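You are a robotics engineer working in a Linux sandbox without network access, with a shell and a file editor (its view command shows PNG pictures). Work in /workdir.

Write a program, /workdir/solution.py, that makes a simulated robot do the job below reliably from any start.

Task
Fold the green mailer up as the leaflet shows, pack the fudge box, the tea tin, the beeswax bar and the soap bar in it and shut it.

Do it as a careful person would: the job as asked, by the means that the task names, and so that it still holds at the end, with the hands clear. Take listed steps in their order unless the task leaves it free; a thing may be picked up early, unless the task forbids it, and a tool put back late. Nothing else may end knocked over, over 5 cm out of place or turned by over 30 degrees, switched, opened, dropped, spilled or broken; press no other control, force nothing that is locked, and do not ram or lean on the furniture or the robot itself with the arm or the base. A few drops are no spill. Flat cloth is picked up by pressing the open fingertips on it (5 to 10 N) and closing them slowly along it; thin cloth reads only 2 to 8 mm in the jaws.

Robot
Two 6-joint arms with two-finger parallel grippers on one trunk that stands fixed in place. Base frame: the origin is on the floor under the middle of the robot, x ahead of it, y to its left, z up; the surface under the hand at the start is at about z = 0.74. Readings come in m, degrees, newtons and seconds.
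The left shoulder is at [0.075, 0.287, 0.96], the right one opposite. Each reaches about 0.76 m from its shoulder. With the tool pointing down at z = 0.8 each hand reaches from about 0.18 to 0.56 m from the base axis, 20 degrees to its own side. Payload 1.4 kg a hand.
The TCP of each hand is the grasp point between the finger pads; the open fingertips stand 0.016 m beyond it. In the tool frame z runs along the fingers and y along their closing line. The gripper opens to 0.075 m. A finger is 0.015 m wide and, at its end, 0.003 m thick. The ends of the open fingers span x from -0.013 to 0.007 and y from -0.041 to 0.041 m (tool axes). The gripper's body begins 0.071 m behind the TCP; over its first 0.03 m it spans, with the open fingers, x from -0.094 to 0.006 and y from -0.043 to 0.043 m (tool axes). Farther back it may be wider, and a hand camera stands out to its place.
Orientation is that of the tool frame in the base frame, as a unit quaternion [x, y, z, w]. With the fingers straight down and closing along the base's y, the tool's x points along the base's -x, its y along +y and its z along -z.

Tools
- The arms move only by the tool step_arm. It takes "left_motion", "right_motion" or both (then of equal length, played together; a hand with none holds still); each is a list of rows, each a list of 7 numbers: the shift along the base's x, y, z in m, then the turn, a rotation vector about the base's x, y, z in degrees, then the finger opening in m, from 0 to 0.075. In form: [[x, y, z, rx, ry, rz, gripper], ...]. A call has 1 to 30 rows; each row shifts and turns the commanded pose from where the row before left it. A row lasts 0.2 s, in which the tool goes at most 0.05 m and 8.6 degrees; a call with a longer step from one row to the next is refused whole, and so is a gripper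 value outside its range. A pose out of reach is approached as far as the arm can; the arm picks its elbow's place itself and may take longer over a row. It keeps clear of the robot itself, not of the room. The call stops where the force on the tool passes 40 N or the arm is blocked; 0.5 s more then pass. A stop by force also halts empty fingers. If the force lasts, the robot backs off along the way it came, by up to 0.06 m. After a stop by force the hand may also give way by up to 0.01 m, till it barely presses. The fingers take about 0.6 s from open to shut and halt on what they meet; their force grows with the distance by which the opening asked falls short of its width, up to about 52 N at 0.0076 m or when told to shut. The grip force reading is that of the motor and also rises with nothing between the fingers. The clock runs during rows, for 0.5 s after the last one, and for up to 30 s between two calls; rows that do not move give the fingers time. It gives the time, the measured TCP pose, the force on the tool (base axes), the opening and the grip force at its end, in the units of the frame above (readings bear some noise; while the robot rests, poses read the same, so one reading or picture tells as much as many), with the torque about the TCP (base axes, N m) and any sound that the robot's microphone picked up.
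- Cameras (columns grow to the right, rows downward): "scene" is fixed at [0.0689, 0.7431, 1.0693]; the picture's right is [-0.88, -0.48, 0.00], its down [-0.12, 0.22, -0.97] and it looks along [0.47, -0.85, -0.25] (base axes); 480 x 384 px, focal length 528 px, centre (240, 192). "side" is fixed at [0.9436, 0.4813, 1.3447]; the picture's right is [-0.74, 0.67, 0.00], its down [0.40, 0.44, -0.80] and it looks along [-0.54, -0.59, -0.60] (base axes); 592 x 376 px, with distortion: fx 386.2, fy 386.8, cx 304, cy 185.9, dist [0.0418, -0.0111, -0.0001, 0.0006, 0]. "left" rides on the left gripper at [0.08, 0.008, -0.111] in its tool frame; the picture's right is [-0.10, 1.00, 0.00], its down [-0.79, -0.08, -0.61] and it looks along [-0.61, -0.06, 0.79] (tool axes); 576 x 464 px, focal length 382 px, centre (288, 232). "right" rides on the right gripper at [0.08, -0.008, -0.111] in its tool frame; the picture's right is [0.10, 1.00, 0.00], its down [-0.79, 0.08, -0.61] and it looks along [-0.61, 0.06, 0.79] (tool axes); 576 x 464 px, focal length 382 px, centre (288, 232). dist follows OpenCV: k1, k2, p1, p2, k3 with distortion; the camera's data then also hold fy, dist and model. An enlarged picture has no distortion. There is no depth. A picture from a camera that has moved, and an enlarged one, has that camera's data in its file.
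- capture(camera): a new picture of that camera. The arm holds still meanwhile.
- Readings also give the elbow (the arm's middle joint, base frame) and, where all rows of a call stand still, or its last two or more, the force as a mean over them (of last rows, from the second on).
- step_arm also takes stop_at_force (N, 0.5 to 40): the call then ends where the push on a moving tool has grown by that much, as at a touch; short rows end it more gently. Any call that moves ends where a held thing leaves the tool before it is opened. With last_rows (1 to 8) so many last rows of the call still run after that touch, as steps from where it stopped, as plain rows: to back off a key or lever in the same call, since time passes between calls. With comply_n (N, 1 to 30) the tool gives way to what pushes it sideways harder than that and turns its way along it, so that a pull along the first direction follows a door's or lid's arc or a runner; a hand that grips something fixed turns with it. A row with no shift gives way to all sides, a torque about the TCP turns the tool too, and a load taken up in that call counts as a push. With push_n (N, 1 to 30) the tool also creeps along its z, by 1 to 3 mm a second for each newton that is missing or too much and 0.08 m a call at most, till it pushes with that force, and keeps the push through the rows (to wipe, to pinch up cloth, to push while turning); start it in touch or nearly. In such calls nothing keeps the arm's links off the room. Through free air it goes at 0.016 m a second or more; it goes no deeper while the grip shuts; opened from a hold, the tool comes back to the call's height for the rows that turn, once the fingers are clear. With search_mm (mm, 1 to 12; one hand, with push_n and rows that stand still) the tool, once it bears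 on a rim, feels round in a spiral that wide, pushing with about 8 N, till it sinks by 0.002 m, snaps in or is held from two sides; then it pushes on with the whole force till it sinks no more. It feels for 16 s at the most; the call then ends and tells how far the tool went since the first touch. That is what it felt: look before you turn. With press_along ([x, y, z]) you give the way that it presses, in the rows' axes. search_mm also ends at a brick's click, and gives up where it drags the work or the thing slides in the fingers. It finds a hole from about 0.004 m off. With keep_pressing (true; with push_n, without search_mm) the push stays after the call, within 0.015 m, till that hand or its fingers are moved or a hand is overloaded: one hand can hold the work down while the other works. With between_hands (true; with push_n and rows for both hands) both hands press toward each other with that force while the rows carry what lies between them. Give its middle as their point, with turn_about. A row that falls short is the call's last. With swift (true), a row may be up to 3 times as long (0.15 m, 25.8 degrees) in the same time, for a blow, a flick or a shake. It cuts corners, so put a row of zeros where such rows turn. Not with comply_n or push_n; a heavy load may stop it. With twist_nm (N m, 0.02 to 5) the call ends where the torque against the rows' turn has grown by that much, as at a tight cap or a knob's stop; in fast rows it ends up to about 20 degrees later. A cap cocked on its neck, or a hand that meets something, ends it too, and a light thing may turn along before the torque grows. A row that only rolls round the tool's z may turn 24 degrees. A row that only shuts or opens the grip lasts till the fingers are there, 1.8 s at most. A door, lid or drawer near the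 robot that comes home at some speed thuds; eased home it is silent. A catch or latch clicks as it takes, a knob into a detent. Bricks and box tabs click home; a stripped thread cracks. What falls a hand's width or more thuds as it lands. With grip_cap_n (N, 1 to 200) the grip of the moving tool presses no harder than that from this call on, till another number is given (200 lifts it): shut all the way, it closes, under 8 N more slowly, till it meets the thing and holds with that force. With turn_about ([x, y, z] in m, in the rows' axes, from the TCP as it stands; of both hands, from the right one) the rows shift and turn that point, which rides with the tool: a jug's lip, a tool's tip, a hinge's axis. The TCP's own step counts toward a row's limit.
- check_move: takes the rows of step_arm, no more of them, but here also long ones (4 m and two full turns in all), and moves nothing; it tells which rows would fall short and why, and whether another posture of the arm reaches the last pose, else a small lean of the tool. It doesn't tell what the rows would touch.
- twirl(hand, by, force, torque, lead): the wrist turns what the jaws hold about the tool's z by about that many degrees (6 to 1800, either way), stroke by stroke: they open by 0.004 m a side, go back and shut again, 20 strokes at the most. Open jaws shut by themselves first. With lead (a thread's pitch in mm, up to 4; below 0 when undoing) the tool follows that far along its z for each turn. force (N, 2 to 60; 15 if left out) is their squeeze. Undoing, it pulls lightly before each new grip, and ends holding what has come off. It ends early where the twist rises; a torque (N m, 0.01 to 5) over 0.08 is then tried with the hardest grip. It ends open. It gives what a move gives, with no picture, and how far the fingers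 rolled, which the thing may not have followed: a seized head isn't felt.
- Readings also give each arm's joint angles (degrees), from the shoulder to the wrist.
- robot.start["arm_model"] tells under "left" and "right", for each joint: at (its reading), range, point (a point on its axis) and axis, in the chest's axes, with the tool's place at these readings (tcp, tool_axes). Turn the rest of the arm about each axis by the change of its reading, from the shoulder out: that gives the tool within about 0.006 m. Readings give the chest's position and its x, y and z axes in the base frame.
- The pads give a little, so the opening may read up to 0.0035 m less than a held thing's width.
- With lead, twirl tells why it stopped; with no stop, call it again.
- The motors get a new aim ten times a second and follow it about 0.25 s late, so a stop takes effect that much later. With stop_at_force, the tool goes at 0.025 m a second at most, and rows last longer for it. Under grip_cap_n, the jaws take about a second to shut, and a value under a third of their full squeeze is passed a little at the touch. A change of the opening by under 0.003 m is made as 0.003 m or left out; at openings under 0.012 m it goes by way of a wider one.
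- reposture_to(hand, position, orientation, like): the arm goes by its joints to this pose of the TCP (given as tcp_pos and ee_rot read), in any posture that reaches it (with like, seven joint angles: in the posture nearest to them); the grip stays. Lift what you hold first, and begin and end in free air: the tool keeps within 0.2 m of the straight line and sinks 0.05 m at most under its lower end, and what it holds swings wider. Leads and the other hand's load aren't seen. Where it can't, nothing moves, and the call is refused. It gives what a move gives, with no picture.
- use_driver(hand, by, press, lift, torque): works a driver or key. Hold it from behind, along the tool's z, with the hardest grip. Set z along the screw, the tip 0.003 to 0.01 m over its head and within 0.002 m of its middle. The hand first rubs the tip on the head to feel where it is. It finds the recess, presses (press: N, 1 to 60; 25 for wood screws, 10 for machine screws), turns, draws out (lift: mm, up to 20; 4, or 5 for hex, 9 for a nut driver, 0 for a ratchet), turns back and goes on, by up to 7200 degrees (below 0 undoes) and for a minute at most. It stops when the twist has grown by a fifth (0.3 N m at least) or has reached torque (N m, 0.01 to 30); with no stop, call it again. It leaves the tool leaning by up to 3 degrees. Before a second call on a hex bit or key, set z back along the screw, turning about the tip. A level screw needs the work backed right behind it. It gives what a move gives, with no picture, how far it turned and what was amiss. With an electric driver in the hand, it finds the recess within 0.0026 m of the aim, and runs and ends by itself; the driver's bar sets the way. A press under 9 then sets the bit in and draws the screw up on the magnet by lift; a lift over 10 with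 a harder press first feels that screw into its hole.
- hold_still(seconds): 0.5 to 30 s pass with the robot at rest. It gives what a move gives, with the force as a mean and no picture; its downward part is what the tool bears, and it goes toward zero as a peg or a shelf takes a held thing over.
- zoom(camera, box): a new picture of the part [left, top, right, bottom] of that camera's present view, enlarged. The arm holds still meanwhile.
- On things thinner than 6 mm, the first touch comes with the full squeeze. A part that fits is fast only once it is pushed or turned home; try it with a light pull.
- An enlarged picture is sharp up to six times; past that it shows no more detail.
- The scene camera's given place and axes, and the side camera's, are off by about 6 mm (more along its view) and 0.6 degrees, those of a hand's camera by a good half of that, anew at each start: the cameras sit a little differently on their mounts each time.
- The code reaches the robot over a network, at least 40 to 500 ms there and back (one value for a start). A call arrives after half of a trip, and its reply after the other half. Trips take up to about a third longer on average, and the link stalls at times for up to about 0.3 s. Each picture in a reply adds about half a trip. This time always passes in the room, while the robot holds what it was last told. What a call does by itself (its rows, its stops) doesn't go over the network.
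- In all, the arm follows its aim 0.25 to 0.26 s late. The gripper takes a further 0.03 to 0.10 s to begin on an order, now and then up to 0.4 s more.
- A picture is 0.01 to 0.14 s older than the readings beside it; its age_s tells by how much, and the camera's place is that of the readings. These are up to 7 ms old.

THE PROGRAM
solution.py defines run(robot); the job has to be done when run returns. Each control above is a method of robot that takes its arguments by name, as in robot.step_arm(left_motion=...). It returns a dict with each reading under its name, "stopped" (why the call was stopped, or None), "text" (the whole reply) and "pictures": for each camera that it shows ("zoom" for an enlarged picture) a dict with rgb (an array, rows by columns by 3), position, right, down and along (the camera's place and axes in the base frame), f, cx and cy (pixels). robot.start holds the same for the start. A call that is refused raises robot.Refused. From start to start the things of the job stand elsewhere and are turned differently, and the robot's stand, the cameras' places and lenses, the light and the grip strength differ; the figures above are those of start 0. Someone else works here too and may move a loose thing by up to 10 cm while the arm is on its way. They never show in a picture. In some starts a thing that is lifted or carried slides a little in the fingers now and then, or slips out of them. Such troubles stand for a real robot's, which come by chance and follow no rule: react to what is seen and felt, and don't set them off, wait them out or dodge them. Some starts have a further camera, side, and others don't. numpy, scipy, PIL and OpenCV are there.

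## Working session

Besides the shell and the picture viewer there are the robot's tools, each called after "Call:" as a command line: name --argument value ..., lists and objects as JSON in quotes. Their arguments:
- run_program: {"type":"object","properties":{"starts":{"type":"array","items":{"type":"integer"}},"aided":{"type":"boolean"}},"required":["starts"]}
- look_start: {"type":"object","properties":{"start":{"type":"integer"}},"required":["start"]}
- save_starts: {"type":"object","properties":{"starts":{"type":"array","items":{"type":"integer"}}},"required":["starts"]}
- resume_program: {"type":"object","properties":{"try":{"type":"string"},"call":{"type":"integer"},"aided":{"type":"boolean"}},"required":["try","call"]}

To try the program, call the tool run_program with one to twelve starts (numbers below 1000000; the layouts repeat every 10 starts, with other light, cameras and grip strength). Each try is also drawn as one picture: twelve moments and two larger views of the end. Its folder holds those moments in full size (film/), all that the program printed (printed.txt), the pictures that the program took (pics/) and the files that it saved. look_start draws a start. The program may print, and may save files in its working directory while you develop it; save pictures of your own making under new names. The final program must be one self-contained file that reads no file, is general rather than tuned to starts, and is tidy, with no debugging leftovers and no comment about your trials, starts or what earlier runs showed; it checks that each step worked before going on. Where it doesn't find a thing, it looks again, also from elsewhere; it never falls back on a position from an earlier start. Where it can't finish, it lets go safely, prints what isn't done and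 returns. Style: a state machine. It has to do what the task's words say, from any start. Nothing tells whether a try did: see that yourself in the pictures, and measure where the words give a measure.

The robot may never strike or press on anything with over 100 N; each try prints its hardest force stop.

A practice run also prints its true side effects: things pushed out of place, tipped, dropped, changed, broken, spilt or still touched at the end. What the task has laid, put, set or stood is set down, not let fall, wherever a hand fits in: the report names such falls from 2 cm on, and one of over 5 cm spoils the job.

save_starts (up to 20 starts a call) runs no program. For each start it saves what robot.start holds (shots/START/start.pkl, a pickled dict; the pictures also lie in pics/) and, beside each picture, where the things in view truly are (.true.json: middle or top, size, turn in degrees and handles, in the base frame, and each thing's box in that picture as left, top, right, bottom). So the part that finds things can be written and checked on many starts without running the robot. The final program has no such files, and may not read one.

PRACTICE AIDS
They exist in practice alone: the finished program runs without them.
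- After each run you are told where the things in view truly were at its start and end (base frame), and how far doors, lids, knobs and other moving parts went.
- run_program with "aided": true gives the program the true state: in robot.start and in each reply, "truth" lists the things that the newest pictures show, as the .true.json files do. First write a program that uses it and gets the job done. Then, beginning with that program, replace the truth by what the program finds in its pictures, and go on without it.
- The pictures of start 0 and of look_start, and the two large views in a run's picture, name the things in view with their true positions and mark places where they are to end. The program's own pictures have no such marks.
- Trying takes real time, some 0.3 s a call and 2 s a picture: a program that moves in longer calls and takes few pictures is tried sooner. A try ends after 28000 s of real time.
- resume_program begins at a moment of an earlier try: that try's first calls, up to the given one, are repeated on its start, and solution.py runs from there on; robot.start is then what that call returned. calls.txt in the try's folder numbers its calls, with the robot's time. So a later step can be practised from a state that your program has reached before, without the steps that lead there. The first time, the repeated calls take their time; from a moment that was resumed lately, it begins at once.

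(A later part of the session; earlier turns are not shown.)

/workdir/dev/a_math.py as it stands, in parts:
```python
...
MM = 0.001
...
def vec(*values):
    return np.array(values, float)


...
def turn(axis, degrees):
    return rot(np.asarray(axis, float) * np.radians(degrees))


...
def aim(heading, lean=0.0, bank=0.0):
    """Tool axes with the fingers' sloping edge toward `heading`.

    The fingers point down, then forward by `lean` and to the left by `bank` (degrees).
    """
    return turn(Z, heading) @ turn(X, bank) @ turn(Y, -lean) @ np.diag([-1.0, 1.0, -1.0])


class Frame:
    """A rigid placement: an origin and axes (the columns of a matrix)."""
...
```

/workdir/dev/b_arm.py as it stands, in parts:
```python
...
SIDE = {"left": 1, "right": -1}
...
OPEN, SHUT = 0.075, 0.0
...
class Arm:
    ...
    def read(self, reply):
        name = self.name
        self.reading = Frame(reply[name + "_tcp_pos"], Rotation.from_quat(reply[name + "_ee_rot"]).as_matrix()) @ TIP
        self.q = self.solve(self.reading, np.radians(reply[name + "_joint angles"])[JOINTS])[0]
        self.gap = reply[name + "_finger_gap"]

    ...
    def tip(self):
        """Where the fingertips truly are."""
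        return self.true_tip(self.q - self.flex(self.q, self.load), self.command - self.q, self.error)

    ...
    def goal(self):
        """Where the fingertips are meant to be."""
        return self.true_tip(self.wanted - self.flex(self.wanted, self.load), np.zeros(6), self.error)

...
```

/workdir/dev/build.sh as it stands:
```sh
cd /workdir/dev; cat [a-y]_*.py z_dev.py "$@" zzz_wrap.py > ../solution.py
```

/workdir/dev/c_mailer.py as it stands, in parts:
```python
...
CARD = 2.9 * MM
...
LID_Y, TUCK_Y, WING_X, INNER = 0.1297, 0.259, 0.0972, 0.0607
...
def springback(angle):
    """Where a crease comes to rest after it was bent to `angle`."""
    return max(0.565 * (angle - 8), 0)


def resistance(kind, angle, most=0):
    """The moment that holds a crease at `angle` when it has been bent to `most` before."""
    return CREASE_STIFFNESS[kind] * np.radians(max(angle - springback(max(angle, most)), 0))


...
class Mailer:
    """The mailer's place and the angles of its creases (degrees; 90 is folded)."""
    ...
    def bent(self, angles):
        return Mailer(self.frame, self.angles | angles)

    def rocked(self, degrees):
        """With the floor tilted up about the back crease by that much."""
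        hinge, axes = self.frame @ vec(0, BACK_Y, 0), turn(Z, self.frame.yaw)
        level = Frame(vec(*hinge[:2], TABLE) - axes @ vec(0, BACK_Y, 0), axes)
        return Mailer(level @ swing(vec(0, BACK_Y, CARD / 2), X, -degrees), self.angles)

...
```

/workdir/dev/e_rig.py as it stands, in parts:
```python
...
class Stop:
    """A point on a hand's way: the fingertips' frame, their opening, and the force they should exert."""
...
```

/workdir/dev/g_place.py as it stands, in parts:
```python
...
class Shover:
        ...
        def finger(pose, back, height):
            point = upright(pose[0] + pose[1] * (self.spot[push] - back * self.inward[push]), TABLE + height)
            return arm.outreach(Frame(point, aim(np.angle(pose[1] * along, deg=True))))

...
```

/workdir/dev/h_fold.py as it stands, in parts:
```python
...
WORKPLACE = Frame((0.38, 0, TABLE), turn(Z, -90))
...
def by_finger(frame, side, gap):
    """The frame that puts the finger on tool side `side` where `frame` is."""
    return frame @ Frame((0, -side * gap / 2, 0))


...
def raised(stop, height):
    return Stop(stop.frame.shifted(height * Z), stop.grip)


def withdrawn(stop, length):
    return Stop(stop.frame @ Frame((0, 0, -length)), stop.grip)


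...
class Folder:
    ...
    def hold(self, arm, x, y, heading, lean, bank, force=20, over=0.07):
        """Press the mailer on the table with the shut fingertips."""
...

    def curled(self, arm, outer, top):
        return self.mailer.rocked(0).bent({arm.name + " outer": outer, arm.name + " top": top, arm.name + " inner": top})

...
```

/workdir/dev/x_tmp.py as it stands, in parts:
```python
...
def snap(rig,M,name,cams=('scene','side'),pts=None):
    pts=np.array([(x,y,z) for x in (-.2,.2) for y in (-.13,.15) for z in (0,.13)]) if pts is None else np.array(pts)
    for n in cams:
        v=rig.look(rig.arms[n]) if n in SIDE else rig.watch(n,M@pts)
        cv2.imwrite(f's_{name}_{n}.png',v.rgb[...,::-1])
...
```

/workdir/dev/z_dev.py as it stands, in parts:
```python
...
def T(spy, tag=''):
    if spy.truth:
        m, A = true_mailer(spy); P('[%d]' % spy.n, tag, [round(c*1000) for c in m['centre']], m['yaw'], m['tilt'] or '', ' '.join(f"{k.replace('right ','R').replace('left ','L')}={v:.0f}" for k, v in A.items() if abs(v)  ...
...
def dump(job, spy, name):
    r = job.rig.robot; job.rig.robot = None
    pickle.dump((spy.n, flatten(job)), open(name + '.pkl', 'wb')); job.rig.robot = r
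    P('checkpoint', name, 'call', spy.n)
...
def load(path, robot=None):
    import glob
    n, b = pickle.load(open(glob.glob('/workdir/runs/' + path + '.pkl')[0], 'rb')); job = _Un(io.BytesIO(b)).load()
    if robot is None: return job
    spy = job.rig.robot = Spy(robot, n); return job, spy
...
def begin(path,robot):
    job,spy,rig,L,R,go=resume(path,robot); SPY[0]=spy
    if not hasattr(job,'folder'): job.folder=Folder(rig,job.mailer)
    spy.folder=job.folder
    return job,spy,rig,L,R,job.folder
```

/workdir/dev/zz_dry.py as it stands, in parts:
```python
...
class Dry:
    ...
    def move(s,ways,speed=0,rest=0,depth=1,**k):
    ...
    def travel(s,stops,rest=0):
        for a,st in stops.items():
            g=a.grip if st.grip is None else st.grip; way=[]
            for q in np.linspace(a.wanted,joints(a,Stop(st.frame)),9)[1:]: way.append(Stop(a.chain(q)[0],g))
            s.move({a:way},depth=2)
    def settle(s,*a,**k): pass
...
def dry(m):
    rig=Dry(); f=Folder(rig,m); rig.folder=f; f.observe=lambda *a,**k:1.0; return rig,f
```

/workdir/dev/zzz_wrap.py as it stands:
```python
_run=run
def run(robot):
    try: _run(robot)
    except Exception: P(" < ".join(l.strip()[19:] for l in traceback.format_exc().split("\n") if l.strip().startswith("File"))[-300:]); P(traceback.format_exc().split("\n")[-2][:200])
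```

Call:
resume_program --try "057_start0" --call 185 --aided true

```text
start 0: the program ran to its end; ended at 478 s after 51 calls; force stops 0; side effects: none; picture: runs/058_start0/film.png
truly, at the start (base frame, m): green mailer middle [0.453, 0.0, 0.741], turned -147.0 degrees; fudge box middle [0.4, 0.282, 0.749], turned -10.0 degrees; green mailer inside top [0.455, -0.003, 0.743], turned -147.0 degrees; tea tin middle [0.587, 0.245, 0.749], turned 179.0 degrees; beeswax bar middle [0.386, -0.454, 0.748], turned -100.0 degrees; soap bar middle [0.293, -0.324, 0.749], turned 179.0 degrees; green mailer right back ear middle [0.393, -0.154, 0.741], turned to 0.0 degrees (shut 90.0, open 0.0); green mailer right lid wing middle [0.459, -0.23, 0.741], turned to 0.0 degrees (shut 90.0, open 0.0); green mailer right inner wall middle [0.278, -0.114, 0.741], turned to 0.0 degrees (shut 90.0, open 0.0); green mailer right wall top middle [0.306, -0.095, 0.741], turned to 0.0 degrees (shut 90.0, open 0.0); green mailer right front ear middle [0.287, 0.007, 0.741], turned to -0.0 degrees (shut 90.0, open 0.0); green mailer right outer wall middle [0.335, -0.076, 0.741], turned to 0.0 degrees (shut 90.0, open 0.0); green mailer front wall middle [0.399, 0.082, 0.741], turned to 0.0 degrees (shut 90.0, open 0.0); green mailer back wall middle [0.506, -0.082, 0.741], turned to -0.0 degrees (shut 90.0, open 0.0); green mailer lid middle [0.559, -0.162, 0.741], turned to 0.0 degrees (shut 90.0, open 0.0); green mailer tuck flap middle [0.61, -0.24, 0.741], turned to -0.0 degrees (shut 90.0, open 0.0)
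truly, at the end (base frame, m): green mailer middle [0.381, -0.007, 0.741], turned -91.0 degrees; fudge box middle [0.4, 0.282, 0.749], turned -10.0 degrees; green mailer inside top [0.385, -0.007, 0.743], turned -91.0 degrees; tea tin middle [0.587, 0.245, 0.749], turned 179.0 degrees; beeswax bar middle [0.386, -0.454, 0.748], turned -100.0 degrees; soap bar middle [0.289, -0.339, 0.749], turned 159.0 degrees; green mailer right inner wall middle [0.377, -0.216, 0.742], turned to 0.0 degrees (shut 90.0, open 0.0); green mailer left inner wall middle [0.385, 0.202, 0.743], turned to 0.0 degrees (shut 90.0, open 0.0); green mailer right front ear middle [0.336, -0.115, 0.777], turned to 82.0 degrees (shut 90.0, open 0.0); green mailer right lid wing middle [0.508, -0.13, 0.855], turned to 0.0 degrees (shut 90.0, open 0.0); green mailer right wall top middle [0.378, -0.182, 0.742], turned to 0.0 degrees (shut 90.0, open 0.0); green mailer left front ear middle [0.34, 0.103, 0.777], turned to 81.6 degrees (shut 90.0, open 0.0); green mailer left wall top middle [0.385, 0.168, 0.742], turned to 0.0 degrees (shut 90.0, open 0.0); green mailer left lid wing middle [0.513, 0.111, 0.855], turned to 0.1 degrees (shut 90.0, open 0.0); green mailer right back ear middle [0.435, -0.12, 0.782], turned to 77.2 degrees (shut 90.0, open 0.0); green mailer right outer wall middle [0.378, -0.147, 0.742], turned to 0.0 degrees (shut 90.0, open 0.0)
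truly, parts that move: green mailer right back ear turns from 90 (shut) to 0 (open) degrees: 0 at the start, -17.2 to 146.7 on the way, 77.2 at the end; green mailer right lid wing turns from 90 (shut) to 0 (open) degrees: 0 at the start, 0 to 0 on the way, 0 at the end; green mailer right inner wall turns from 90 (shut) to 0 (open) degrees: 0 at the start, 0 to 0 on the way, 0 at the end; green mailer right wall top turns from 90 (shut) to 0 (open) degrees: 0 at the start, 0 to 0 on the way, 0 at the end; green mailer right front ear turns from 90 (shut) to 0 (open) degrees: -0 at the start, -7.3 to 156.2 on the way, 82 at the end; green mailer right outer wall turns from 90 (shut) to 0 (open) degrees: 0 at the start, 0 to 0.5 on the way, 0 at the end; green mailer front wall turns from 90 (shut) to 0 (open) degrees: 0 at the start, 0 to 89.3 on the way, 79.2 at the end; green mailer back wall turns from 90 (shut) to 0 (open) degrees: -0 at the start, -0 to 77.9 on the way, 60.9 at the end
```

```bash
/workdir/log | grep -v travel | grep 'P \|see\|rror\|stop' | cut -c1-190
```

```text
[188] l at [-36.7   4.7   6.8] miss [-4.  -2.4  1.5] r1 g0.0 P [  1.4   1.2 -20.7] [380, -7, 741] -91.0  back=78 front=88 Lback ear=18 Lfront ear=-8
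[193] r at [139.9  38.7  35.1] miss [-1.  -2.7  1.7] r1 g0.0 P [-0.2 -0.9 -0.3] [380, -7, 741] -91.0  Rback ear=53 back=78 front=88 Lback ear=18 Rfront ear=-7
[194] r at [103.   23.6  41.4] miss [-2.8 -2.1  4.6] r1 g0.0 P [-3.3  1.9 -2.7] [380, -7, 741] -91.0  Rback ear=100 back=76 front=88 Rfront ear=-7 Lback ear=18
[195] r at [62.7 48.6 46.1] miss [-7.5  7.8 12.5] r3 g0.0 P [-1.1  1.6 -1.7] [380, -7, 741] -91.0  Rback ear=147 back=64 front=88 Lback ear=17 Lfront ear=-8
[201] r at [145.7 -51.   26. ] miss [-1.1 -6.5 -2.2] r1 g0.0 P [0.7 0.4 1.5] [380, -7, 741] -91.0  Rfront ear=29 front=89 back=64 Lback ear=17 Rback ear=77 Lfront ear=-8
[202] r at [108.4 -21.7  30.9] miss [-2.4 -1.3  1.9] r1 g0.0 P [-0.7 -0.   0.5] [380, -7, 741] -91.0  Rfront ear=97 Rback ear=77 front=87 back=64 Lback ear=17 Lfront ear=-8
[203] r at [ 67.8 -45.3  28.4] miss [-2.4 -9.8 -0.1] r2 g0.0 P [-0.  -0.4  0.6] [380, -7, 741] -91.0  Rfront ear=156 front=80 back=64 Rback ear=77 Lback ear=17 Lfront ear=-8
see [383.4  -2.4 740.4] -91.1 tilt 0.0 sh 0.56 front=80 back=65 Lfront ear=0(-8) Lback ear=17 Rfront ear=82(82) Rback ear=79(77) Rwing=-3(0) 0.8s
[214] r at [35.2  2.7  8.4] miss [ 2.5 -4.8  3. ] r1 g0.0 P [ -1.2   1.2 -21.2] [381, -7, 741] -91.0  Rfront ear=82 front=80 Rback ear=77 back=64
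[219] l at [-141.    50.7   40.3] miss [-0.1  1.9  2.2] r1 g0.0 P [ 1.9  0.9 -0.8] [381, -7, 741] -91.0  Lback ear=47 Rfront ear=82 front=80 Rback ear=77 back=65
[220] l at [-103.2   36.2   47.8] miss [2.5 2.  3. ] r1 g0.0 P [ 1.   1.1 -0.1] [381, -7, 741] -91.0  Lback ear=100 Rfront ear=82 front=80 Rback ear=77 back=66 Lfront ear=-8
[221] l at [-65.4  58.6  44.5] miss [ 4.7 10.2  6.1] r2 g0.0 P [-3.  -3.1  4.4] [381, -7, 741] -91.0  Lback ear=152 back=61 Rfront ear=82 front=80 Rback ear=77
[227] l at [-146.2  -52.8   26.7] miss [ 0.6 -4.4 -4.3] r2 g0.0 P [-1.5  0.8  3. ] [381, -7, 741] -91.0  Lfront ear=30 Rfront ear=82 front=82 Rback ear=77 back=61 Lback ear=80
[228] l at [-108.7  -23.1   35.8] miss [2.  1.4 0.7] r1 g0.0 P [0.6 0.5 0.4] [381, -7, 741] -91.0  Lfront ear=95 Lback ear=80 Rfront ear=82 front=83 Rback ear=77 back=61
[229] l at [-69.2 -47.8  29.7] miss [ 1.  -8.3 -2.8] r2 g0.0 P [ 0.2 -0.1  0.2] [381, -7, 741] -91.0  Lfront ear=156 Rfront ear=82 front=79 Rback ear=77 back=61 Lback ear=80
see [383.6  -2.9 740.4] -91.2 tilt 0.1 sh 0.59 front=79 back=62 Lfront ear=81(82) Lback ear=80 Rfront ear=83(82) Rback ear=79(77) 0.9s
```

```bash
cd /workdir/dev; python3 - <<'E'
s=open('h_fold.py').read()
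old=s[s.index("    def curled("):]
new='''    def curled(self, arm, outer, roll):
        """The mailer with an outer wall at an angle, and its inner wall rolled over it by another."""
        top = min(0.9 * roll, 95)
        return self.mailer.rocked(0).bent({arm.name + " outer": outer, arm.name + " top": top, arm.name + " inner": roll - top})

    def lift_side(self, arm, most=30):
        """Curl a side flap off the table by its edge, with the pad of one finger."""
        rig, bias = self.rig, np.zeros(3)
        table = self.mailer.rocked(0).flap(arm.name + " outer", 0).axes

        def edge(angle, off=0.0, force=0.0, lift=0.0, down=0.0):
            mailer = self.curled(arm, angle, 1.3 * angle)
            point = mailer.flap(arm.name + " inner") @ vec(-0.01, INNER + off, -CARD / 2)
            axes = table @ turn(X, 0.3 * angle - 3.5) @ aim(0)
            push = -force * mailer.flap(arm.name + " outer").axes[:, 1] + (lift - down) * Z
            stop = Stop(by_finger(Frame(point + bias, axes), 1, OPEN), OPEN, push)
            stop.mailer = mailer
            return stop

        rig.travel({arm: raised(edge(0, 0.015), 0.09)})
        rig.move({arm: [raised(edge(0, 0.007), height) for height in (0.02, 0.008)]}, 0.2, rest=3)
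        rig.settle(arm, within=0.002)
        rig.move({arm: edge(0, 0.006, down=2)}, 0.03)
        bias = (arm.tip.origin - arm.goal.origin) * Z
        rig.move({arm: [edge(0, -0.002, down=1.5), edge(0, 0, 4, down=2), edge(0, 0, 4, down=15), edge(0, 0, 5, down=15)]}, 0.06)
        for part in np.linspace(0, most, 9).reshape(3, 3):
            rig.move({arm: [edge(angle, 0, 5, 0.5) for angle in part]}, 0.1)
        rest = springback(most)
        rig.move({arm: [edge(angle, 0, force) for angle, force in ((most - 5, 3), (rest + 4, 2), (rest, 0))] + [edge(rest, 0.015)]}, 0.08)
        self.mailer = self.curled(arm, rest, 1.3 * rest)

    def roll_way(self, arm):
        table = self.mailer.rocked(0).flap(arm.name + " outer", 0)

        def rolling(outer, roll, reach, height=None, gap=0.0, bank=45.0, off=0.0, firm=0.5):
            """One fingertip `reach` along the inner wall, the other `height` up the outer wall or else in the air."""
            mailer = self.curled(arm, outer, roll)
            wall, flap = mailer.flap(arm.name + " outer"), mailer.flap(arm.name + " inner")
            upper = flap @ vec(-0.008, reach * MM, -CARD / 2 - off * MM)
            force = firm * resistance("side", min(roll, 100)) / ((reach + 3) * MM) * flap.axes[:, 2]
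            axis = np.cross(*wall.axes.T[1:])
            if height is None:
                lower = upper + gap * MM * table.axes @ turn(X, -bank)[:, 1]
                support = 0 * force
            else:
                lower = wall @ vec(-0.008, height * MM, -CARD / 2)
                moment = firm * resistance("side", outer) - np.cross(upper - wall.origin, force) @ axis
                support = max(moment, 0) / 0.055 * wall.axes[:, 2]
                _, across, up = (lower - upper) @ table.axes
                bank = max(np.degrees(np.arctan2(-up, across)), 0)
            frame = Frame((upper + lower) / 2, table.axes @ turn(X, -bank) @ aim(0, 24))
            stop = Stop(frame, np.linalg.norm(upper - lower), force + support, np.cross(upper - frame.origin, force) + np.cross(wall @ vec(0, 0.055, 0) - frame.origin, support))
            stop.mailer = mailer
            return stop

        now = self.mailer.angles[arm.name + " outer"], self.mailer.angles[arm.name + " top"] + self.mailer.angles[arm.name + " inner"]
        entry = [rolling(*now, 78, off=17, firm=0), rolling(*now, 44, off=12, firm=0)]
        way = [rolling(30, 20, 42, gap=12, off=4), rolling(42, 24, 38, gap=22, bank=46, off=4), rolling(54, 28, 35, gap=35, bank=48, off=3),
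               rolling(66, 32, 35, gap=48, bank=50, off=3), rolling(78, 38, 38, gap=54, bank=50, off=2), rolling(88, 50, 42, gap=62, bank=46, off=1),
               rolling(90, 75, 44, 42), rolling(90, 100, 45, 42), rolling(90, 120, 45, 38), rolling(90, 136, 45, 32),
               rolling(90, 150, 45, 26), rolling(90, 164, 45, 21), rolling(90, 176, 45, 19)]
        return entry, way

    def roll_side(self, arm):
        rig = self.rig
        entry, way = self.roll_way(arm)
        rig.move({arm: [raised(entry[0], 0.03), entry[0]]}, 0.12)
        rig.settle(arm, within=0.002)
        rig.move({arm: entry[1]}, 0.06)
        for stop in way:
            rig.move({arm: stop}, 0.08)
        rig.move({arm: Stop(way[-1].frame, SHUT)}, rest=4)
        rig.move({arm: Stop(way[-1].frame, 0.03)}, rest=3)
        rig.move({arm: withdrawn(Stop(way[-1].frame, 0.03), 0.07)}, 0.1)
        self.mailer = self.curled(arm, 90, 180)
'''
s=s.replace(old,new)
open('h_fold.py','w').write(s)
E
cat > /tmp/c2.py <<'E'
exec(open('/workdir/dev/zz_dry.py').read())
rig,f=dry(Mailer(WORKPLACE,{'front':84,'back':82}|{f'{h} {w} ear':88 for h in SIDE for w in ('front','back')}))
f.hold(L,38, 8, 90, 25, -10, 18, 0.1); f.lift_side(R); f.roll_side(R)
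for st in f.roll_way(R)[1]: print(round(st.grip*1000),st.load.round(1), np.degrees(np.arcsin(st.frame.axes[2,1])).round())
E
sh /workdir/dry | cut -c1-200
cat > e6.py <<'E'
def run(robot):
    job,spy,rig,L,R,f=begin('058*/e',robot)
    f.hold(L,38, 8, 90, 25, -10, 18, 0.1); f.lift_side(R); dump(job,spy,'l'); f.roll_side(R)
    snap(rig,f.mailer.frame,'a',('side','right'),[(x,y,z) for x in (0,.15) for y in (-.08,.08) for z in (0,.08)])
E
sh build.sh e6.py
```

```text
hold:93 l [0]10:floor/finger [1]10:floor/finger
lift_side:285 r [0]7:right wing/finger
lift_side:289 r [0]9:right inner/finger,9:right wing/rail [1]9:right inner/finger [2]9:right inner/finger [3]9:right inner/finger
lift_side:291 r [0]9:right inner/finger [1]3:right wing/finger,9:right inner/finger [2]-1:right wing/rail,9:right inner/finger
lift_side:291 r [0]-1:right wing/rail,9:right inner/finger [1]-1:right wing/rail,10:right inner/finger [2]-1:right wing/rail,10:right inner/finger
lift_side:291 r [0]-1:right wing/rail [1]1:right wing/rail,2:lid/finger,5:tuck/j5 [2]-4:tuck/j5,1:lid/rail,2:right wing/rail
lift_side:293 r [0]0:right wing/rail,5:lid/finger,9:tuck/j5 [1]-1:right wing/rail,10:right inner/finger [2]-1:right wing/finger,10:right inner/finger [3]-1:right wing/finger
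roll_side:333 r [0]0:right inner/finger
roll_side:335 r [0]-1:right inner/finger
roll_side:335 r [0]3:right inner/finger
roll_side:335 r [0]5:right inner/finger
roll_side:335 r [0]8:right inner/finger
roll_side:335 r [0]9:right inner/finger
roll_side:335 r [0]9:right inner/finger
roll_side:335 r other 35@0 [0]5:right outer/finger,6:right front ear/finger,8:right inner/finger
roll_side:335 r other 30@0 [0]2:right outer/finger,3:right front ear/finger,6:right top/finger
roll_side:335 r other 10@0 [0]1:right outer/finger,2:right front ear/finger,2:right top/finger
roll_side:335 r other 6@0 [0]0:right outer/finger,1:right front ear/finger,1:right top/finger
roll_side:335 r other 6@0 [0]0:right outer/finger,1:right front ear/finger,1:right top/finger
roll_side:335 r other 8@0 [0]0:right outer/finger,1:right front ear/finger,1:right top/finger
roll_side:335 r other 12@0 [0]0:right inner/finger,0:right outer/finger,1:right front ear/finger
roll_side:336 r other 14@0 [0]0:right front ear/finger,4:right back ear/finger
roll_side:337 r other 14@0 [0]10:right front ear/finger
roll_side:338 r other 25@0
12 [-0.   1.3  1.1 -0.  -0.   0. ] 45.0
22 [-0.   1.9  0.8 -0.  -0.   0. ] 46.0
35 [-0.   2.5  0.3 -0.  -0.   0. ] 48.0
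48 [-0.   2.7 -0.4 -0.1 -0.   0. ] 50.0
54 [-0.   2.6 -1.3 -0.1 -0.   0. ] 50.0
62 [-0.   2.2 -2.5 -0.1 -0.   0. ] 46.0
61 [-0.   1.2 -4.3 -0.1 -0.   0. ] 36.0
54 [ 0.  -0.6 -5.6 -0.1  0.   0. ] 16.0
48 [ 0.  -0.3 -4.9 -0.2 -0.   0. ] 4.0
40 [ 0.  -0.  -3.9 -0.2 -0.   0. ] -0.0
32 [-0.   0.2 -2.8 -0.2 -0.   0. ] -0.0
22 [-0.   0.4 -1.6 -0.2 -0.   0. ] -0.0
12 [-0.   0.6 -0.4 -0.2 -0.   0.1] -0.0
```

```bash
cd /workdir/dev; sed -i 's/vec(-0.01, INNER + off/vec(-0.03, INNER + off/; s/def lift_side(self, arm, most=30)/def lift_side(self, arm, most=27)/' h_fold.py
sed -i 's/38, 8, 90, 25, -10/58, 8, 90, 29, -10/' e6.py /tmp/c2.py; sed -i '$d' /tmp/c2.py; sh /workdir/dry | grep 'hold\|lift\|other' | cut -c1-200; sh build.sh e6.py
```

```text
hold:93 l [0]6:left front ear/rail,10:floor/finger [1]6:left front ear/rail,10:floor/finger
lift_side:289 r [0]9:right inner/finger [1]9:right inner/finger [2]9:right inner/finger [3]9:right inner/finger
lift_side:291 r [0]9:right inner/finger [1]9:right inner/finger [2]9:right inner/finger
lift_side:291 r [0]9:right inner/finger [1]10:right inner/finger [2]10:right inner/finger
lift_side:291 r [0]10:right inner/finger [2]7:tuck/j5
lift_side:293 r [0]10:right inner/finger [1]10:right inner/finger [2]9:right inner/finger
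roll_side:335 r other 37@0 [0]1:right outer/finger,2:right front ear/finger,2:right top/finger
roll_side:335 r other 30@0 [0]0:right outer/finger,1:right front ear/finger,1:right top/finger
roll_side:335 r other 32@0 [0]0:right outer/finger,1:right front ear/finger,1:right top/finger
roll_side:335 r other 35@0 [0]0:right outer/finger,1:right front ear/finger,1:right top/finger
```

Call:
resume_program --try "058_start0" --call 236 --aided true

```text
start 0: the program ran to its end; ended at 534 s after 33 calls; force stops 0; side effects: gift mailer is still touched; picture: runs/059_start0/film.png
truly, at the start (base frame, m): green mailer middle [0.453, 0.0, 0.741], turned -147.0 degrees; fudge box middle [0.4, 0.282, 0.749], turned -10.0 degrees; green mailer inside top [0.455, -0.003, 0.743], turned -147.0 degrees; tea tin middle [0.587, 0.245, 0.749], turned 179.0 degrees; beeswax bar middle [0.386, -0.454, 0.748], turned -100.0 degrees; soap bar middle [0.293, -0.324, 0.749], turned 179.0 degrees; green mailer right back ear middle [0.393, -0.154, 0.741], turned to 0.0 degrees (shut 90.0, open 0.0); green mailer right lid wing middle [0.459, -0.23, 0.741], turned to 0.0 degrees (shut 90.0, open 0.0); green mailer right inner wall middle [0.278, -0.114, 0.741], turned to 0.0 degrees (shut 90.0, open 0.0); green mailer right wall top middle [0.306, -0.095, 0.741], turned to 0.0 degrees (shut 90.0, open 0.0); green mailer right front ear middle [0.287, 0.007, 0.741], turned to -0.0 degrees (shut 90.0, open 0.0); green mailer right outer wall middle [0.335, -0.076, 0.741], turned to 0.0 degrees (shut 90.0, open 0.0); green mailer front wall middle [0.399, 0.082, 0.741], turned to 0.0 degrees (shut 90.0, open 0.0); green mailer back wall middle [0.506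, -0.082, 0.741], turned to -0.0 degrees (shut 90.0, open 0.0); green mailer lid middle [0.559, -0.162, 0.741], turned to 0.0 degrees (shut 90.0, open 0.0); green mailer tuck flap middle [0.61, -0.24, 0.741], turned to -0.0 degrees (shut 90.0, open 0.0)
truly, at the end (base frame, m): green mailer middle [0.381, -0.007, 0.741], turned -91.0 degrees; fudge box middle [0.4, 0.282, 0.749], turned -10.0 degrees; green mailer inside top [0.385, -0.007, 0.743], turned -91.0 degrees; tea tin middle [0.587, 0.245, 0.749], turned 179.0 degrees; beeswax bar middle [0.386, -0.454, 0.748], turned -100.0 degrees; soap bar middle [0.289, -0.339, 0.749], turned 159.0 degrees; green mailer right front ear middle [0.336, -0.115, 0.777], turned to 82.0 degrees (shut 90.0, open 0.0); green mailer left front ear middle [0.341, 0.103, 0.777], turned to 81.6 degrees (shut 90.0, open 0.0); green mailer left back ear middle [0.439, 0.102, 0.782], turned to 79.7 degrees (shut 90.0, open 0.0); green mailer left outer wall middle [0.384, 0.133, 0.742], turned to 0.5 degrees (shut 90.0, open 0.0); green mailer back wall middle [0.463, -0.009, 0.769], turned to 60.9 degrees (shut 90.0, open 0.0); green mailer front wall middle [0.309, -0.006, 0.772], turned to 79.2 degrees (shut 90.0, open 0.0); green mailer right back ear middle [0.435, -0.12, 0.782], turned to 77.2 degrees (shut 90.0, open 0.0); green mailer right outer wall middle [0.378, -0.147, 0.742], turned to 0.7 degrees (shut 90.0, open 0.0); green mailer left wall top middle [0.385, 0.168, 0.742], turned to 0.0 degrees (shut 90.0, open 0.0); green mailer right wall top middle [0.378, -0.182, 0.742], turned to 1.0 degrees (shut 90.0, open 0.0)
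truly, parts that move: green mailer right back ear turns from 90 (shut) to 0 (open) degrees: 0 at the start, 0 to 146.7 on the way, 77.2 at the end; green mailer right lid wing turns from 90 (shut) to 0 (open) degrees: 0 at the start, 0 to 0 on the way, 0 at the end; green mailer right inner wall turns from 90 (shut) to 0 (open) degrees: 0 at the start, -1.5 to 6.8 on the way, -1.5 at the end; green mailer right wall top turns from 90 (shut) to 0 (open) degrees: 0 at the start, 0 to 7.2 on the way, 1 at the end; green mailer right front ear turns from 90 (shut) to 0 (open) degrees: -0 at the start, -7.3 to 156.2 on the way, 82 at the end; green mailer right outer wall turns from 90 (shut) to 0 (open) degrees: 0 at the start, 0 to 4.9 on the way, 0.7 at the end; green mailer front wall turns from 90 (shut) to 0 (open) degrees: 0 at the start, 0 to 89.3 on the way, 79.2 at the end; green mailer back wall turns from 90 (shut) to 0 (open) degrees: -0 at the start, -0 to 77.9 on the way, 60.9 at the end
```

```bash
grep checkpoint /workdir/runs/058*/log.txt; /workdir/log | sed 's/L[a-z ]*=[-0-9]*//g' | cut -c1-210
```

```text
checkpoint r call 210
checkpoint e call 236
/workdir/runs/059_start0
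[237] travel l [381, -7, 741] -91.0    back=61 front=79
[238] l at [-52.9   9.4  14.7] miss [-0.1  1.9 -1.1] r1 g0.0 [381, -7, 741] -91.0    back=61 front=79 Rfront ear=82
[239] l at [-54.3   6.9   7.2] miss [-1.4 -0.1  1.5] r1 g0.0 P [  1.3   1.1 -20.1] [381, -7, 741] -91.0    back=61 front=79 Rfront ear=82
[240] travel r [381, -7, 741] -91.0    back=61 front=79 Rfront ear=82
[241] r at [208.6 -33.4  12.2] miss [ 0.5 -3.4  1.9] r0 g75.0 [381, -7, 741] -91.0    back=61 front=79 Rfront ear=82
[244] r at [206.7 -30.3   5.2] miss [-0.3 -0.4  2.9] r0 g75.0 P [-0.2 -0.  -3.5] [381, -7, 741] -91.0    back=61 front=79 Rfront ear=82
[245] r at [204.8 -31.2   5.2] miss [ 3.8 -1.6  0. ] r1 g75.0 P [ -5.8   0.  -14.6] [381, -7, 741] -91.0    back=61 Rfront ear=82 front=79
[246] r at [201.5 -32.1  30.8] miss [ 3.  -2.1  1.6] r0 g75.0 P [-5.2  0.2 -1.7] [381, -7, 741] -91.0  Rinner=7 Rtop=7   Router=5 Rfront ear=82 back=61 front=79
[247] r at [167.6 -28.2  63.5] miss [-17.    1.8   1.1] r4 g75.0 P [-1.7  0.1 -1.1] [381, -7, 741] -91.0   Rfront ear=82  back=61 front=79 Rback ear=77
[248] r at [136.3 -21.4  89.9] miss [-23.9   8.6   1.5] r6 g75.0 P [-0.  -0.2 -1.4] [381, -7, 741] -91.0    Rfront ear=82 back=61 Rback ear=77 front=79
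[249] r at [205.  -30.9  50.5] miss [-3.1 -0.9  1.3] r1 g75.0 [381, -7, 741] -91.0    back=61 front=79 Rfront ear=82
checkpoint l call 249
[250] r at [255.5  -7.7  30.7] miss [ 0.8  0.3 -0.8] r0 g0.0 [381, -7, 741] -91.0    back=61 front=79
[251] r at [221.4  -6.6  21.7] miss [-0.3  1.4 -0.2] r1 g0.0 [381, -7, 741] -91.0    back=61 front=79 Rfront ear=82
[252] r at [197.1  -5.9  69.1] miss [-5.5  2.2  6.9] r2 g12.0 P [-0.6 -0.4 -0.6] [381, -7, 741] -91.0    back=61 front=79 Rfront ear=82
[253] r at [180.1  -7.6  81.4] miss [-6.   0.4  7.4] r2 g22.1 P [-1.6  0.5 -1.3] [381, -7, 741] -91.0    back=61 front=79 Rfront ear=82 Rback ear=77
[254] r at [161.2  -8.5  87.7] miss [-6.4 -0.5  7.9] r2 g35.1 P [-1.8  0.2 -1.5] [381, -7, 741] -91.0    Rfront ear=82 back=61 front=79 Rback ear=77
[255] r at [142.7 -11.3  85.1] miss [-5.7 -3.3  2.7] r2 g48.1 P [ 0.2 -0.4  0.2] [381, -7, 741] -91.0    Rfront ear=82 Rback ear=77 back=61 front=79
[256] r at [119.  -12.4  82.6] miss [-3.8 -4.4 -1.5] r1 g54.2 P [ 0.9 -0.5  0.7] [381, -7, 741] -91.0  Rfront ear=82   Rback ear=77 back=61 front=79
[257] r at [ 95.9 -14.   70.8] miss [-2.2 -6.1 -6.1] r1 g62.2 P [ 2.  -1.3  1.9] [381, -7, 741] -91.0  Rfront ear=82   Rback ear=77 back=61 front=79
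[258] r at [ 93.3 -21.8  45.4] miss [  8.3 -13.9 -16.3] r4 g62.2 P [ 0.9 -0.8  1.9] [381, -7, 741] -91.0  Rfront ear=82   Rback ear=77 back=61 front=79
[259] r at [103.8 -29.5  30.1] miss [ 20.3 -21.6 -20.7] r7 g56.3 P [-0.8 -0.1  1.7] [381, -7, 741] -91.0  Rfront ear=82   Rback ear=77 back=61 front=79
[260] r at [100.4 -24.5  27.3] miss [ 14.5 -16.6 -13.8] r5 g47.3 P [-0.9  0.2  0.3] [381, -7, 741] -91.0  Rfront ear=82   Rback ear=77 back=61 front=79
[261] r at [100.5 -20.3  22.9] miss [ 10.8 -12.4 -10.2] r4 g40.1 P [-0.7  0.4  0.1] [381, -7, 741] -91.0  Rfront ear=82   Rback ear=77 back=61 front=79
[262] r at [100.3 -17.7  20.2] miss [ 6.4 -9.7 -6.5] r3 g31.3 P [-1.1  0.7 -0.9] [381, -7, 741] -91.0  Rfront ear=82   Rback ear=77 back=61 front=79
[263] r at [102.4 -15.2  17.2] miss [ 3.5 -7.2 -4.7] r2 g21.2 P [-1.1  0.1  0.2] [381, -7, 741] -91.0  Rfront ear=85   Rback ear=77 back=61 front=79
[264] r at [105.7 -13.3  14.2] miss [ 2.1 -5.3 -5.7] r2 g12.4 P [-1.2 -0.3  1.7] [381, -7, 741] -91.0  Rfront ear=86   Rback ear=77 back=61 front=79
[265] r at [105.  -13.3  14. ] miss [ 1.4 -5.3 -5.8] r2 g2.1 [381, -7, 741] -91.0  Rfront ear=91   Rback ear=77 back=61 front=79
[266] r at [104.8 -13.1  14.1] miss [ 1.2 -5.1 -5.7] r2 g30.0 [381, -7, 741] -91.0  Rfront ear=82   Rback ear=77 back=61 front=79
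[267] r at [101.5 -36.   86.2] miss [-2.1  0.4  2.4] r0 g30.0 [381, -7, 741] -91.0  Rfront ear=82   back=61 front=79 Rback ear=77
```

```bash
cd /workdir/dev; wc -l *.py; cat a_math.py c_mailer.py
```

```text
   98 a_math.py
  172 b_arm.py
  163 c_mailer.py
  180 d_vision.py
   30 e2.py
   29 e4.py
   14 e5.py
    4 e6.py
   12 e7.py
  158 e_rig.py
   86 f_calib.py
   96 g_place.py
  339 h_fold.py
    3 lib.py
  107 x_tmp.py
   80 z_dev.py
   84 zz_check.py
   30 zz_dry.py
    4 zzz_wrap.py
 1689 total
from functools import cached_property

import cv2
import numpy as np
from scipy.optimize import least_squares
from scipy.spatial import cKDTree
from scipy.spatial.transform import Rotation

# ---------------------------------------------------------------- geometry

X, Y, Z = np.eye(3)
MM = 0.001
CUBE = np.array([(x, y, z) for x in (-1, 1) for y in (-1, 1) for z in (-1, 1)])


def vec(*values):
    return np.array(values, float)


def unit(v):
    return v / np.linalg.norm(v)


def rot(v):
    """Rotation matrix of a rotation vector in radians."""
    return cv2.Rodrigues(np.asarray(v, float))[0]


def turn(axis, degrees):
    return rot(np.asarray(axis, float) * np.radians(degrees))


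def rotvec(matrix):
    return Rotation.from_matrix(matrix).as_rotvec()


def orthonormal(matrix):
    u, _, vt = np.linalg.svd(matrix)
    return u @ vt


def wrap(degrees):
    return (degrees + 180) % 360 - 180


def polar(degrees):
    return vec(np.cos(np.radians(degrees)), np.sin(np.radians(degrees)), 0)


def azimuth(v):
    return np.degrees(np.arctan2(v[1], v[0]))


def aim(heading, lean=0.0, bank=0.0):
    """Tool axes with the fingers' sloping edge toward `heading`.

    The fingers point down, then forward by `lean` and to the left by `bank` (degrees).
    """
    return turn(Z, heading) @ turn(X, bank) @ turn(Y, -lean) @ np.diag([-1.0, 1.0, -1.0])


class Frame:
    """A rigid placement: an origin and axes (the columns of a matrix)."""

    def __init__(self, origin=(0, 0, 0), axes=np.eye(3)):
        self.origin, self.axes = np.array(origin, float), axes

    def __matmul__(self, other):
        if isinstance(other, Frame):
            return Frame(self @ other.origin, self.axes @ other.axes)
        return np.asarray(other) @ self.axes.T + self.origin

    def inverse(self):
        return Frame(-self.origin @ self.axes, self.axes.T)

    def shifted(self, by):
        return Frame(self.origin + by, self.axes)

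    def nudged(self, step):
        """Shifted by step[:3] and turned about its origin by the rotation vector step[3:]."""
        return Frame(self.origin + step[:3], rot(step[3:]) @ self.axes)

    def minus(self, other):
        """The step that nudges `other` into this frame."""
        return np.r_[self.origin - other.origin, rotvec(self.axes @ other.axes.T)]

    def blend(self, other, share):
        return self.nudged(share * other.minus(self))

    @property
    def yaw(self):
        return azimuth(self.axes[:, 0])


def swing(point, axis, degrees):
    """The motion that turns about a line."""
    axes = turn(axis, degrees)
    return Frame(point - axes @ point, axes)


# ---------------------------------------------------------------- the mailer
# Its frame: the origin under the middle of the floor, x to its right side, y toward the lid.

TABLE = 0.74
CARD = 2.9 * MM
FRONT_Y, BACK_Y, SIDE_X, EAR_X, WALL = -0.0665, 0.0665, 0.1083, 0.105, 0.0632
LID_Y, TUCK_Y, WING_X, INNER = 0.1297, 0.259, 0.0972, 0.0607
CREASE_STIFFNESS = {"front": 1.0, "back": 1.0, "lid": 0.92, "tuck": 0.87, "ear": 0.27, "side": 0.65, "wing": 0.58}


def springback(angle):
    """Where a crease comes to rest after it was bent to `angle`."""
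    return max(0.565 * (angle - 8), 0)


def resistance(kind, angle, most=0):
    """The moment that holds a crease at `angle` when it has been bent to `most` before."""
    return CREASE_STIFFNESS[kind] * np.radians(max(angle - springback(max(angle, most)), 0))


def mirrored(half):
    return half + [(-x, y) for x, y in half[::-1] if x]


def panel_table():
    """Each panel's name, parent, a point of its crease, the way it extends, and its outline (mm)."""
    panels = [
        ("floor", None, (0, 0), (0, 1), mirrored([(108.3, -66.5), (108.3, 66.5)])),
        ("front", "floor", (0, -66.5), (0, -1), mirrored(
            [(0, -118.5), (4, -119.3), (7.8, -121.7), (10.2, -125.3), (11, -129.5), (105.3, -129.5), (105.3, -66.5)])),
        ("back", "floor", (0, 66.5), (0, 1), mirrored([(105.3, 66.5), (105.3, 129.7)])),
        ("lid", "back", (0, 129.7), (0, 1), mirrored([(97.2, 129.7), (97.2, 259.3)])),
        ("tuck", "lid", (0, 259.3), (0, 1), mirrored(
            [(92, 259.3), (92, 296), (90.5, 303.5), (86, 310), (79.5, 314.3), (72, 315.8)]))]
    ear = [(105.3, 69.5), (163.5, 69.5), (166.5, 72.5), (166.5, 112), (143, 124.5), (105.3, 126.8)]
    wing = [(97.2, 131.4), (104, 132.5), (112, 136.5), (120, 142.3), (128, 150.5), (135, 159.5),
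            (150.3, 187), (150.3, 234), (97.2, 252.8)]
    for hand, s in SIDE.items():
        for name, parent, crease, outline in (
                ("front ear", "front", (105.3, -66.5), [(x, -y) for x, y in ear]),
                ("back ear", "back", (105.3, 66.5), ear),
                ("outer", "floor", (108.3, 0), [(108.3, -68), (171.4, -68), (171.4, 68), (108.3, 68)]),
                ("top", hand + " outer", (171.4, 0), [(171.4, -64.5), (177.8, -64.2), (177.8, 64.2), (171.4, 64.5)]),
                ("inner", hand + " top", (177.8, 0), [(177.8, -64.2), (238.5, -61), (238.5, 61), (177.8, 64.2)]),
                ("wing", "lid", (97.2, 129.7), wing)):
            panels.append((f"{hand} {name}", parent, (-s * crease[0], crease[1]), (-s, 0), [(-s * x, y) for x, y in outline]))
    return panels


class Pattern:
    """The die-cut shape: which panel lies where, and points along all edges."""
    CELL, CORNER, SPACING = 0.25 * MM, vec(-0.26, -0.15), 2 * MM

    def __init__(self):
        table = panel_table()
        self.names = [row[0] for row in table]
        self.parent = [self.names.index(row[1]) if row[1] else -1 for row in table]
        self.crease = np.array([(x * MM, y * MM, CARD / 2) for _, _, (x, y), _, _ in table])
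        self.axis = np.array([np.cross(vec(*row[3], 0), Z) for row in table])
        self.outlines = [np.array(row[4]) * MM for row in table]
        self.moves_with = np.eye(len(table), dtype=bool)
        for k, parent in enumerate(self.parent[1:], 1):
            self.moves_with[k] |= self.moves_with[parent]
        slots = [np.array([(99.3, 20.8), (104, 20.8), (104, 48.3), (99.3, 48.3)]) * [a * MM, b * MM]
                 for a in (1, -1) for b in (1, -1)]
        loops = [(k, loop, k) for k, loop in enumerate(self.outlines)] + [(0, loop, -1) for loop in slots]
        self.map = np.zeros((1920, 2080), np.uint8)
        for _, loop, fill in loops:
            corners = np.int32(np.round(((loop - self.CORNER) / self.CELL - 0.5) * 16))
            cv2.fillPoly(self.map, [corners], fill + 1, shift=4)
        rows = []
        for k, loop, fill in loops:
            following = np.roll(loop, -1, 0)
            winding = np.sign(np.sum(loop[:, 0] * following[:, 1] - loop[:, 1] * following[:, 0]))
            for a, b in zip(loop, following):
                count = int(np.ceil(np.linalg.norm(b - a) / self.SPACING))
                out = unit(vec(b[1] - a[1], a[0] - b[0])) * (winding if fill >= 0 else -winding)
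                rows += [(*(a + (b - a) * (i + 0.5) / count), *out, k) for i in range(count)]
        rows = np.array(rows)
        self.edge, self.outward, self.owner = rows[:, :2], rows[:, 2:4], rows[:, 4].astype(int)
        self.neighbour = self.panel_at(self.edge + 0.6 * MM * self.outward)
        self.tree = cKDTree(self.edge[::4])

    def distance(self, xy):
        """How far points lie beside the flat blank."""
        return np.where(self.panel_at(xy) < 0, self.tree.query(xy, distance_upper_bound=0.2)[0], 0)

    def panel_at(self, xy):
        """The panel's index at points of the flat blank, -1 beside it."""
        cell = np.clip((xy - self.CORNER) / self.CELL, 0, vec(2079, 1919)).astype(int)
        return self.map[cell[..., 1], cell[..., 0]].astype(int) - 1


PATTERN = Pattern()


class Mailer:
    """The mailer's place and the angles of its creases (degrees; 90 is folded)."""

    def __init__(self, frame, angles=None):
        self.frame = frame
        self.angles = dict.fromkeys(PATTERN.names, 0.0) | (angles or {})

    def bent(self, angles):
        return Mailer(self.frame, self.angles | angles)

    def rocked(self, degrees):
        """With the floor tilted up about the back crease by that much."""
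        hinge, axes = self.frame @ vec(0, BACK_Y, 0), turn(Z, self.frame.yaw)
        level = Frame(vec(*hinge[:2], TABLE) - axes @ vec(0, BACK_Y, 0), axes)
        return Mailer(level @ swing(vec(0, BACK_Y, CARD / 2), X, -degrees), self.angles)

    @property
    def tilt(self):
        return np.degrees(np.arcsin(self.frame.axes[2, 1]))

    def panels(self):
        """For each panel, the motion that takes its flat place to its place in the room."""
        frames = [self.frame]
        for k, name in enumerate(PATTERN.names[1:], 1):
            frames.append(frames[PATTERN.parent[k]] @ swing(PATTERN.crease[k], PATTERN.axis[k], self.angles[name]))
        return frames

    def panel(self, name):
        return self.panels()[PATTERN.names.index(name)]

    def flap(self, name, angle=None):
        """A flap's frame, at its own angle or another: x along its crease, y out across it, z off its inner face.

        Flaps that mirror each other get frames that do, so some of these are left-handed.
        """
        k = PATTERN.names.index(name)
        out = np.cross(Z, PATTERN.axis[k])
        along = X if out[1] else -Y if "front" in name else Y
        lying = Frame(PATTERN.crease[k], np.c_[along, out, Z])
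        return self.bent({} if angle is None else {name: angle}).panel(name) @ lying

    def corners(self):
        return np.concatenate([frame @ np.c_[outline, np.zeros(len(outline))]
                               for frame, outline in zip(self.panels(), PATTERN.outlines)])

    def visible_edges(self, eye):
        """Edge points of the faces seen from `eye`: places, outward directions, tangents and panels."""
        frames = self.panels()
        origins, axes = np.array([f.origin for f in frames]), np.array([f.axes for f in frames])
        eyes = np.einsum("kji,kj->ki", axes, eye - origins)
        facing = eyes[:, 2] > CARD / 2
        keep = (PATTERN.neighbour < 0) | (facing[PATTERN.neighbour] != facing[PATTERN.owner])
        owner, outward = PATTERN.owner[keep], PATTERN.outward[keep]
        local = np.c_[PATTERN.edge[keep], CARD * facing[owner]]
        points = np.einsum("nij,nj->ni", axes[owner], local) + origins[owner]
        sight = points - eye
        seen = np.abs((sight * axes[owner, :, 2]).sum(1)) > 0.1 * np.linalg.norm(sight, axis=1)
        for k in range(len(frames)):
            rays = sight @ axes[k]
            share = (CARD / 2 - eyes[k, 2]) / np.where(np.abs(rays[:, 2]) < 1e-9, 1e-9, rays[:, 2])
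            hit = PATTERN.panel_at(eyes[k, :2] + share[:, None] * rays[:, :2]) == k
            seen &= ~(hit & (share > 0) & (share < 0.998) & (owner != k))
        plane = axes[owner[seen], :, :2]
        return (points[seen], np.einsum("nij,nj->ni", plane, outward[seen]),
                np.einsum("nij,nj->ni", plane, outward[seen][:, ::-1] * [-1, 1]), owner[seen])
```

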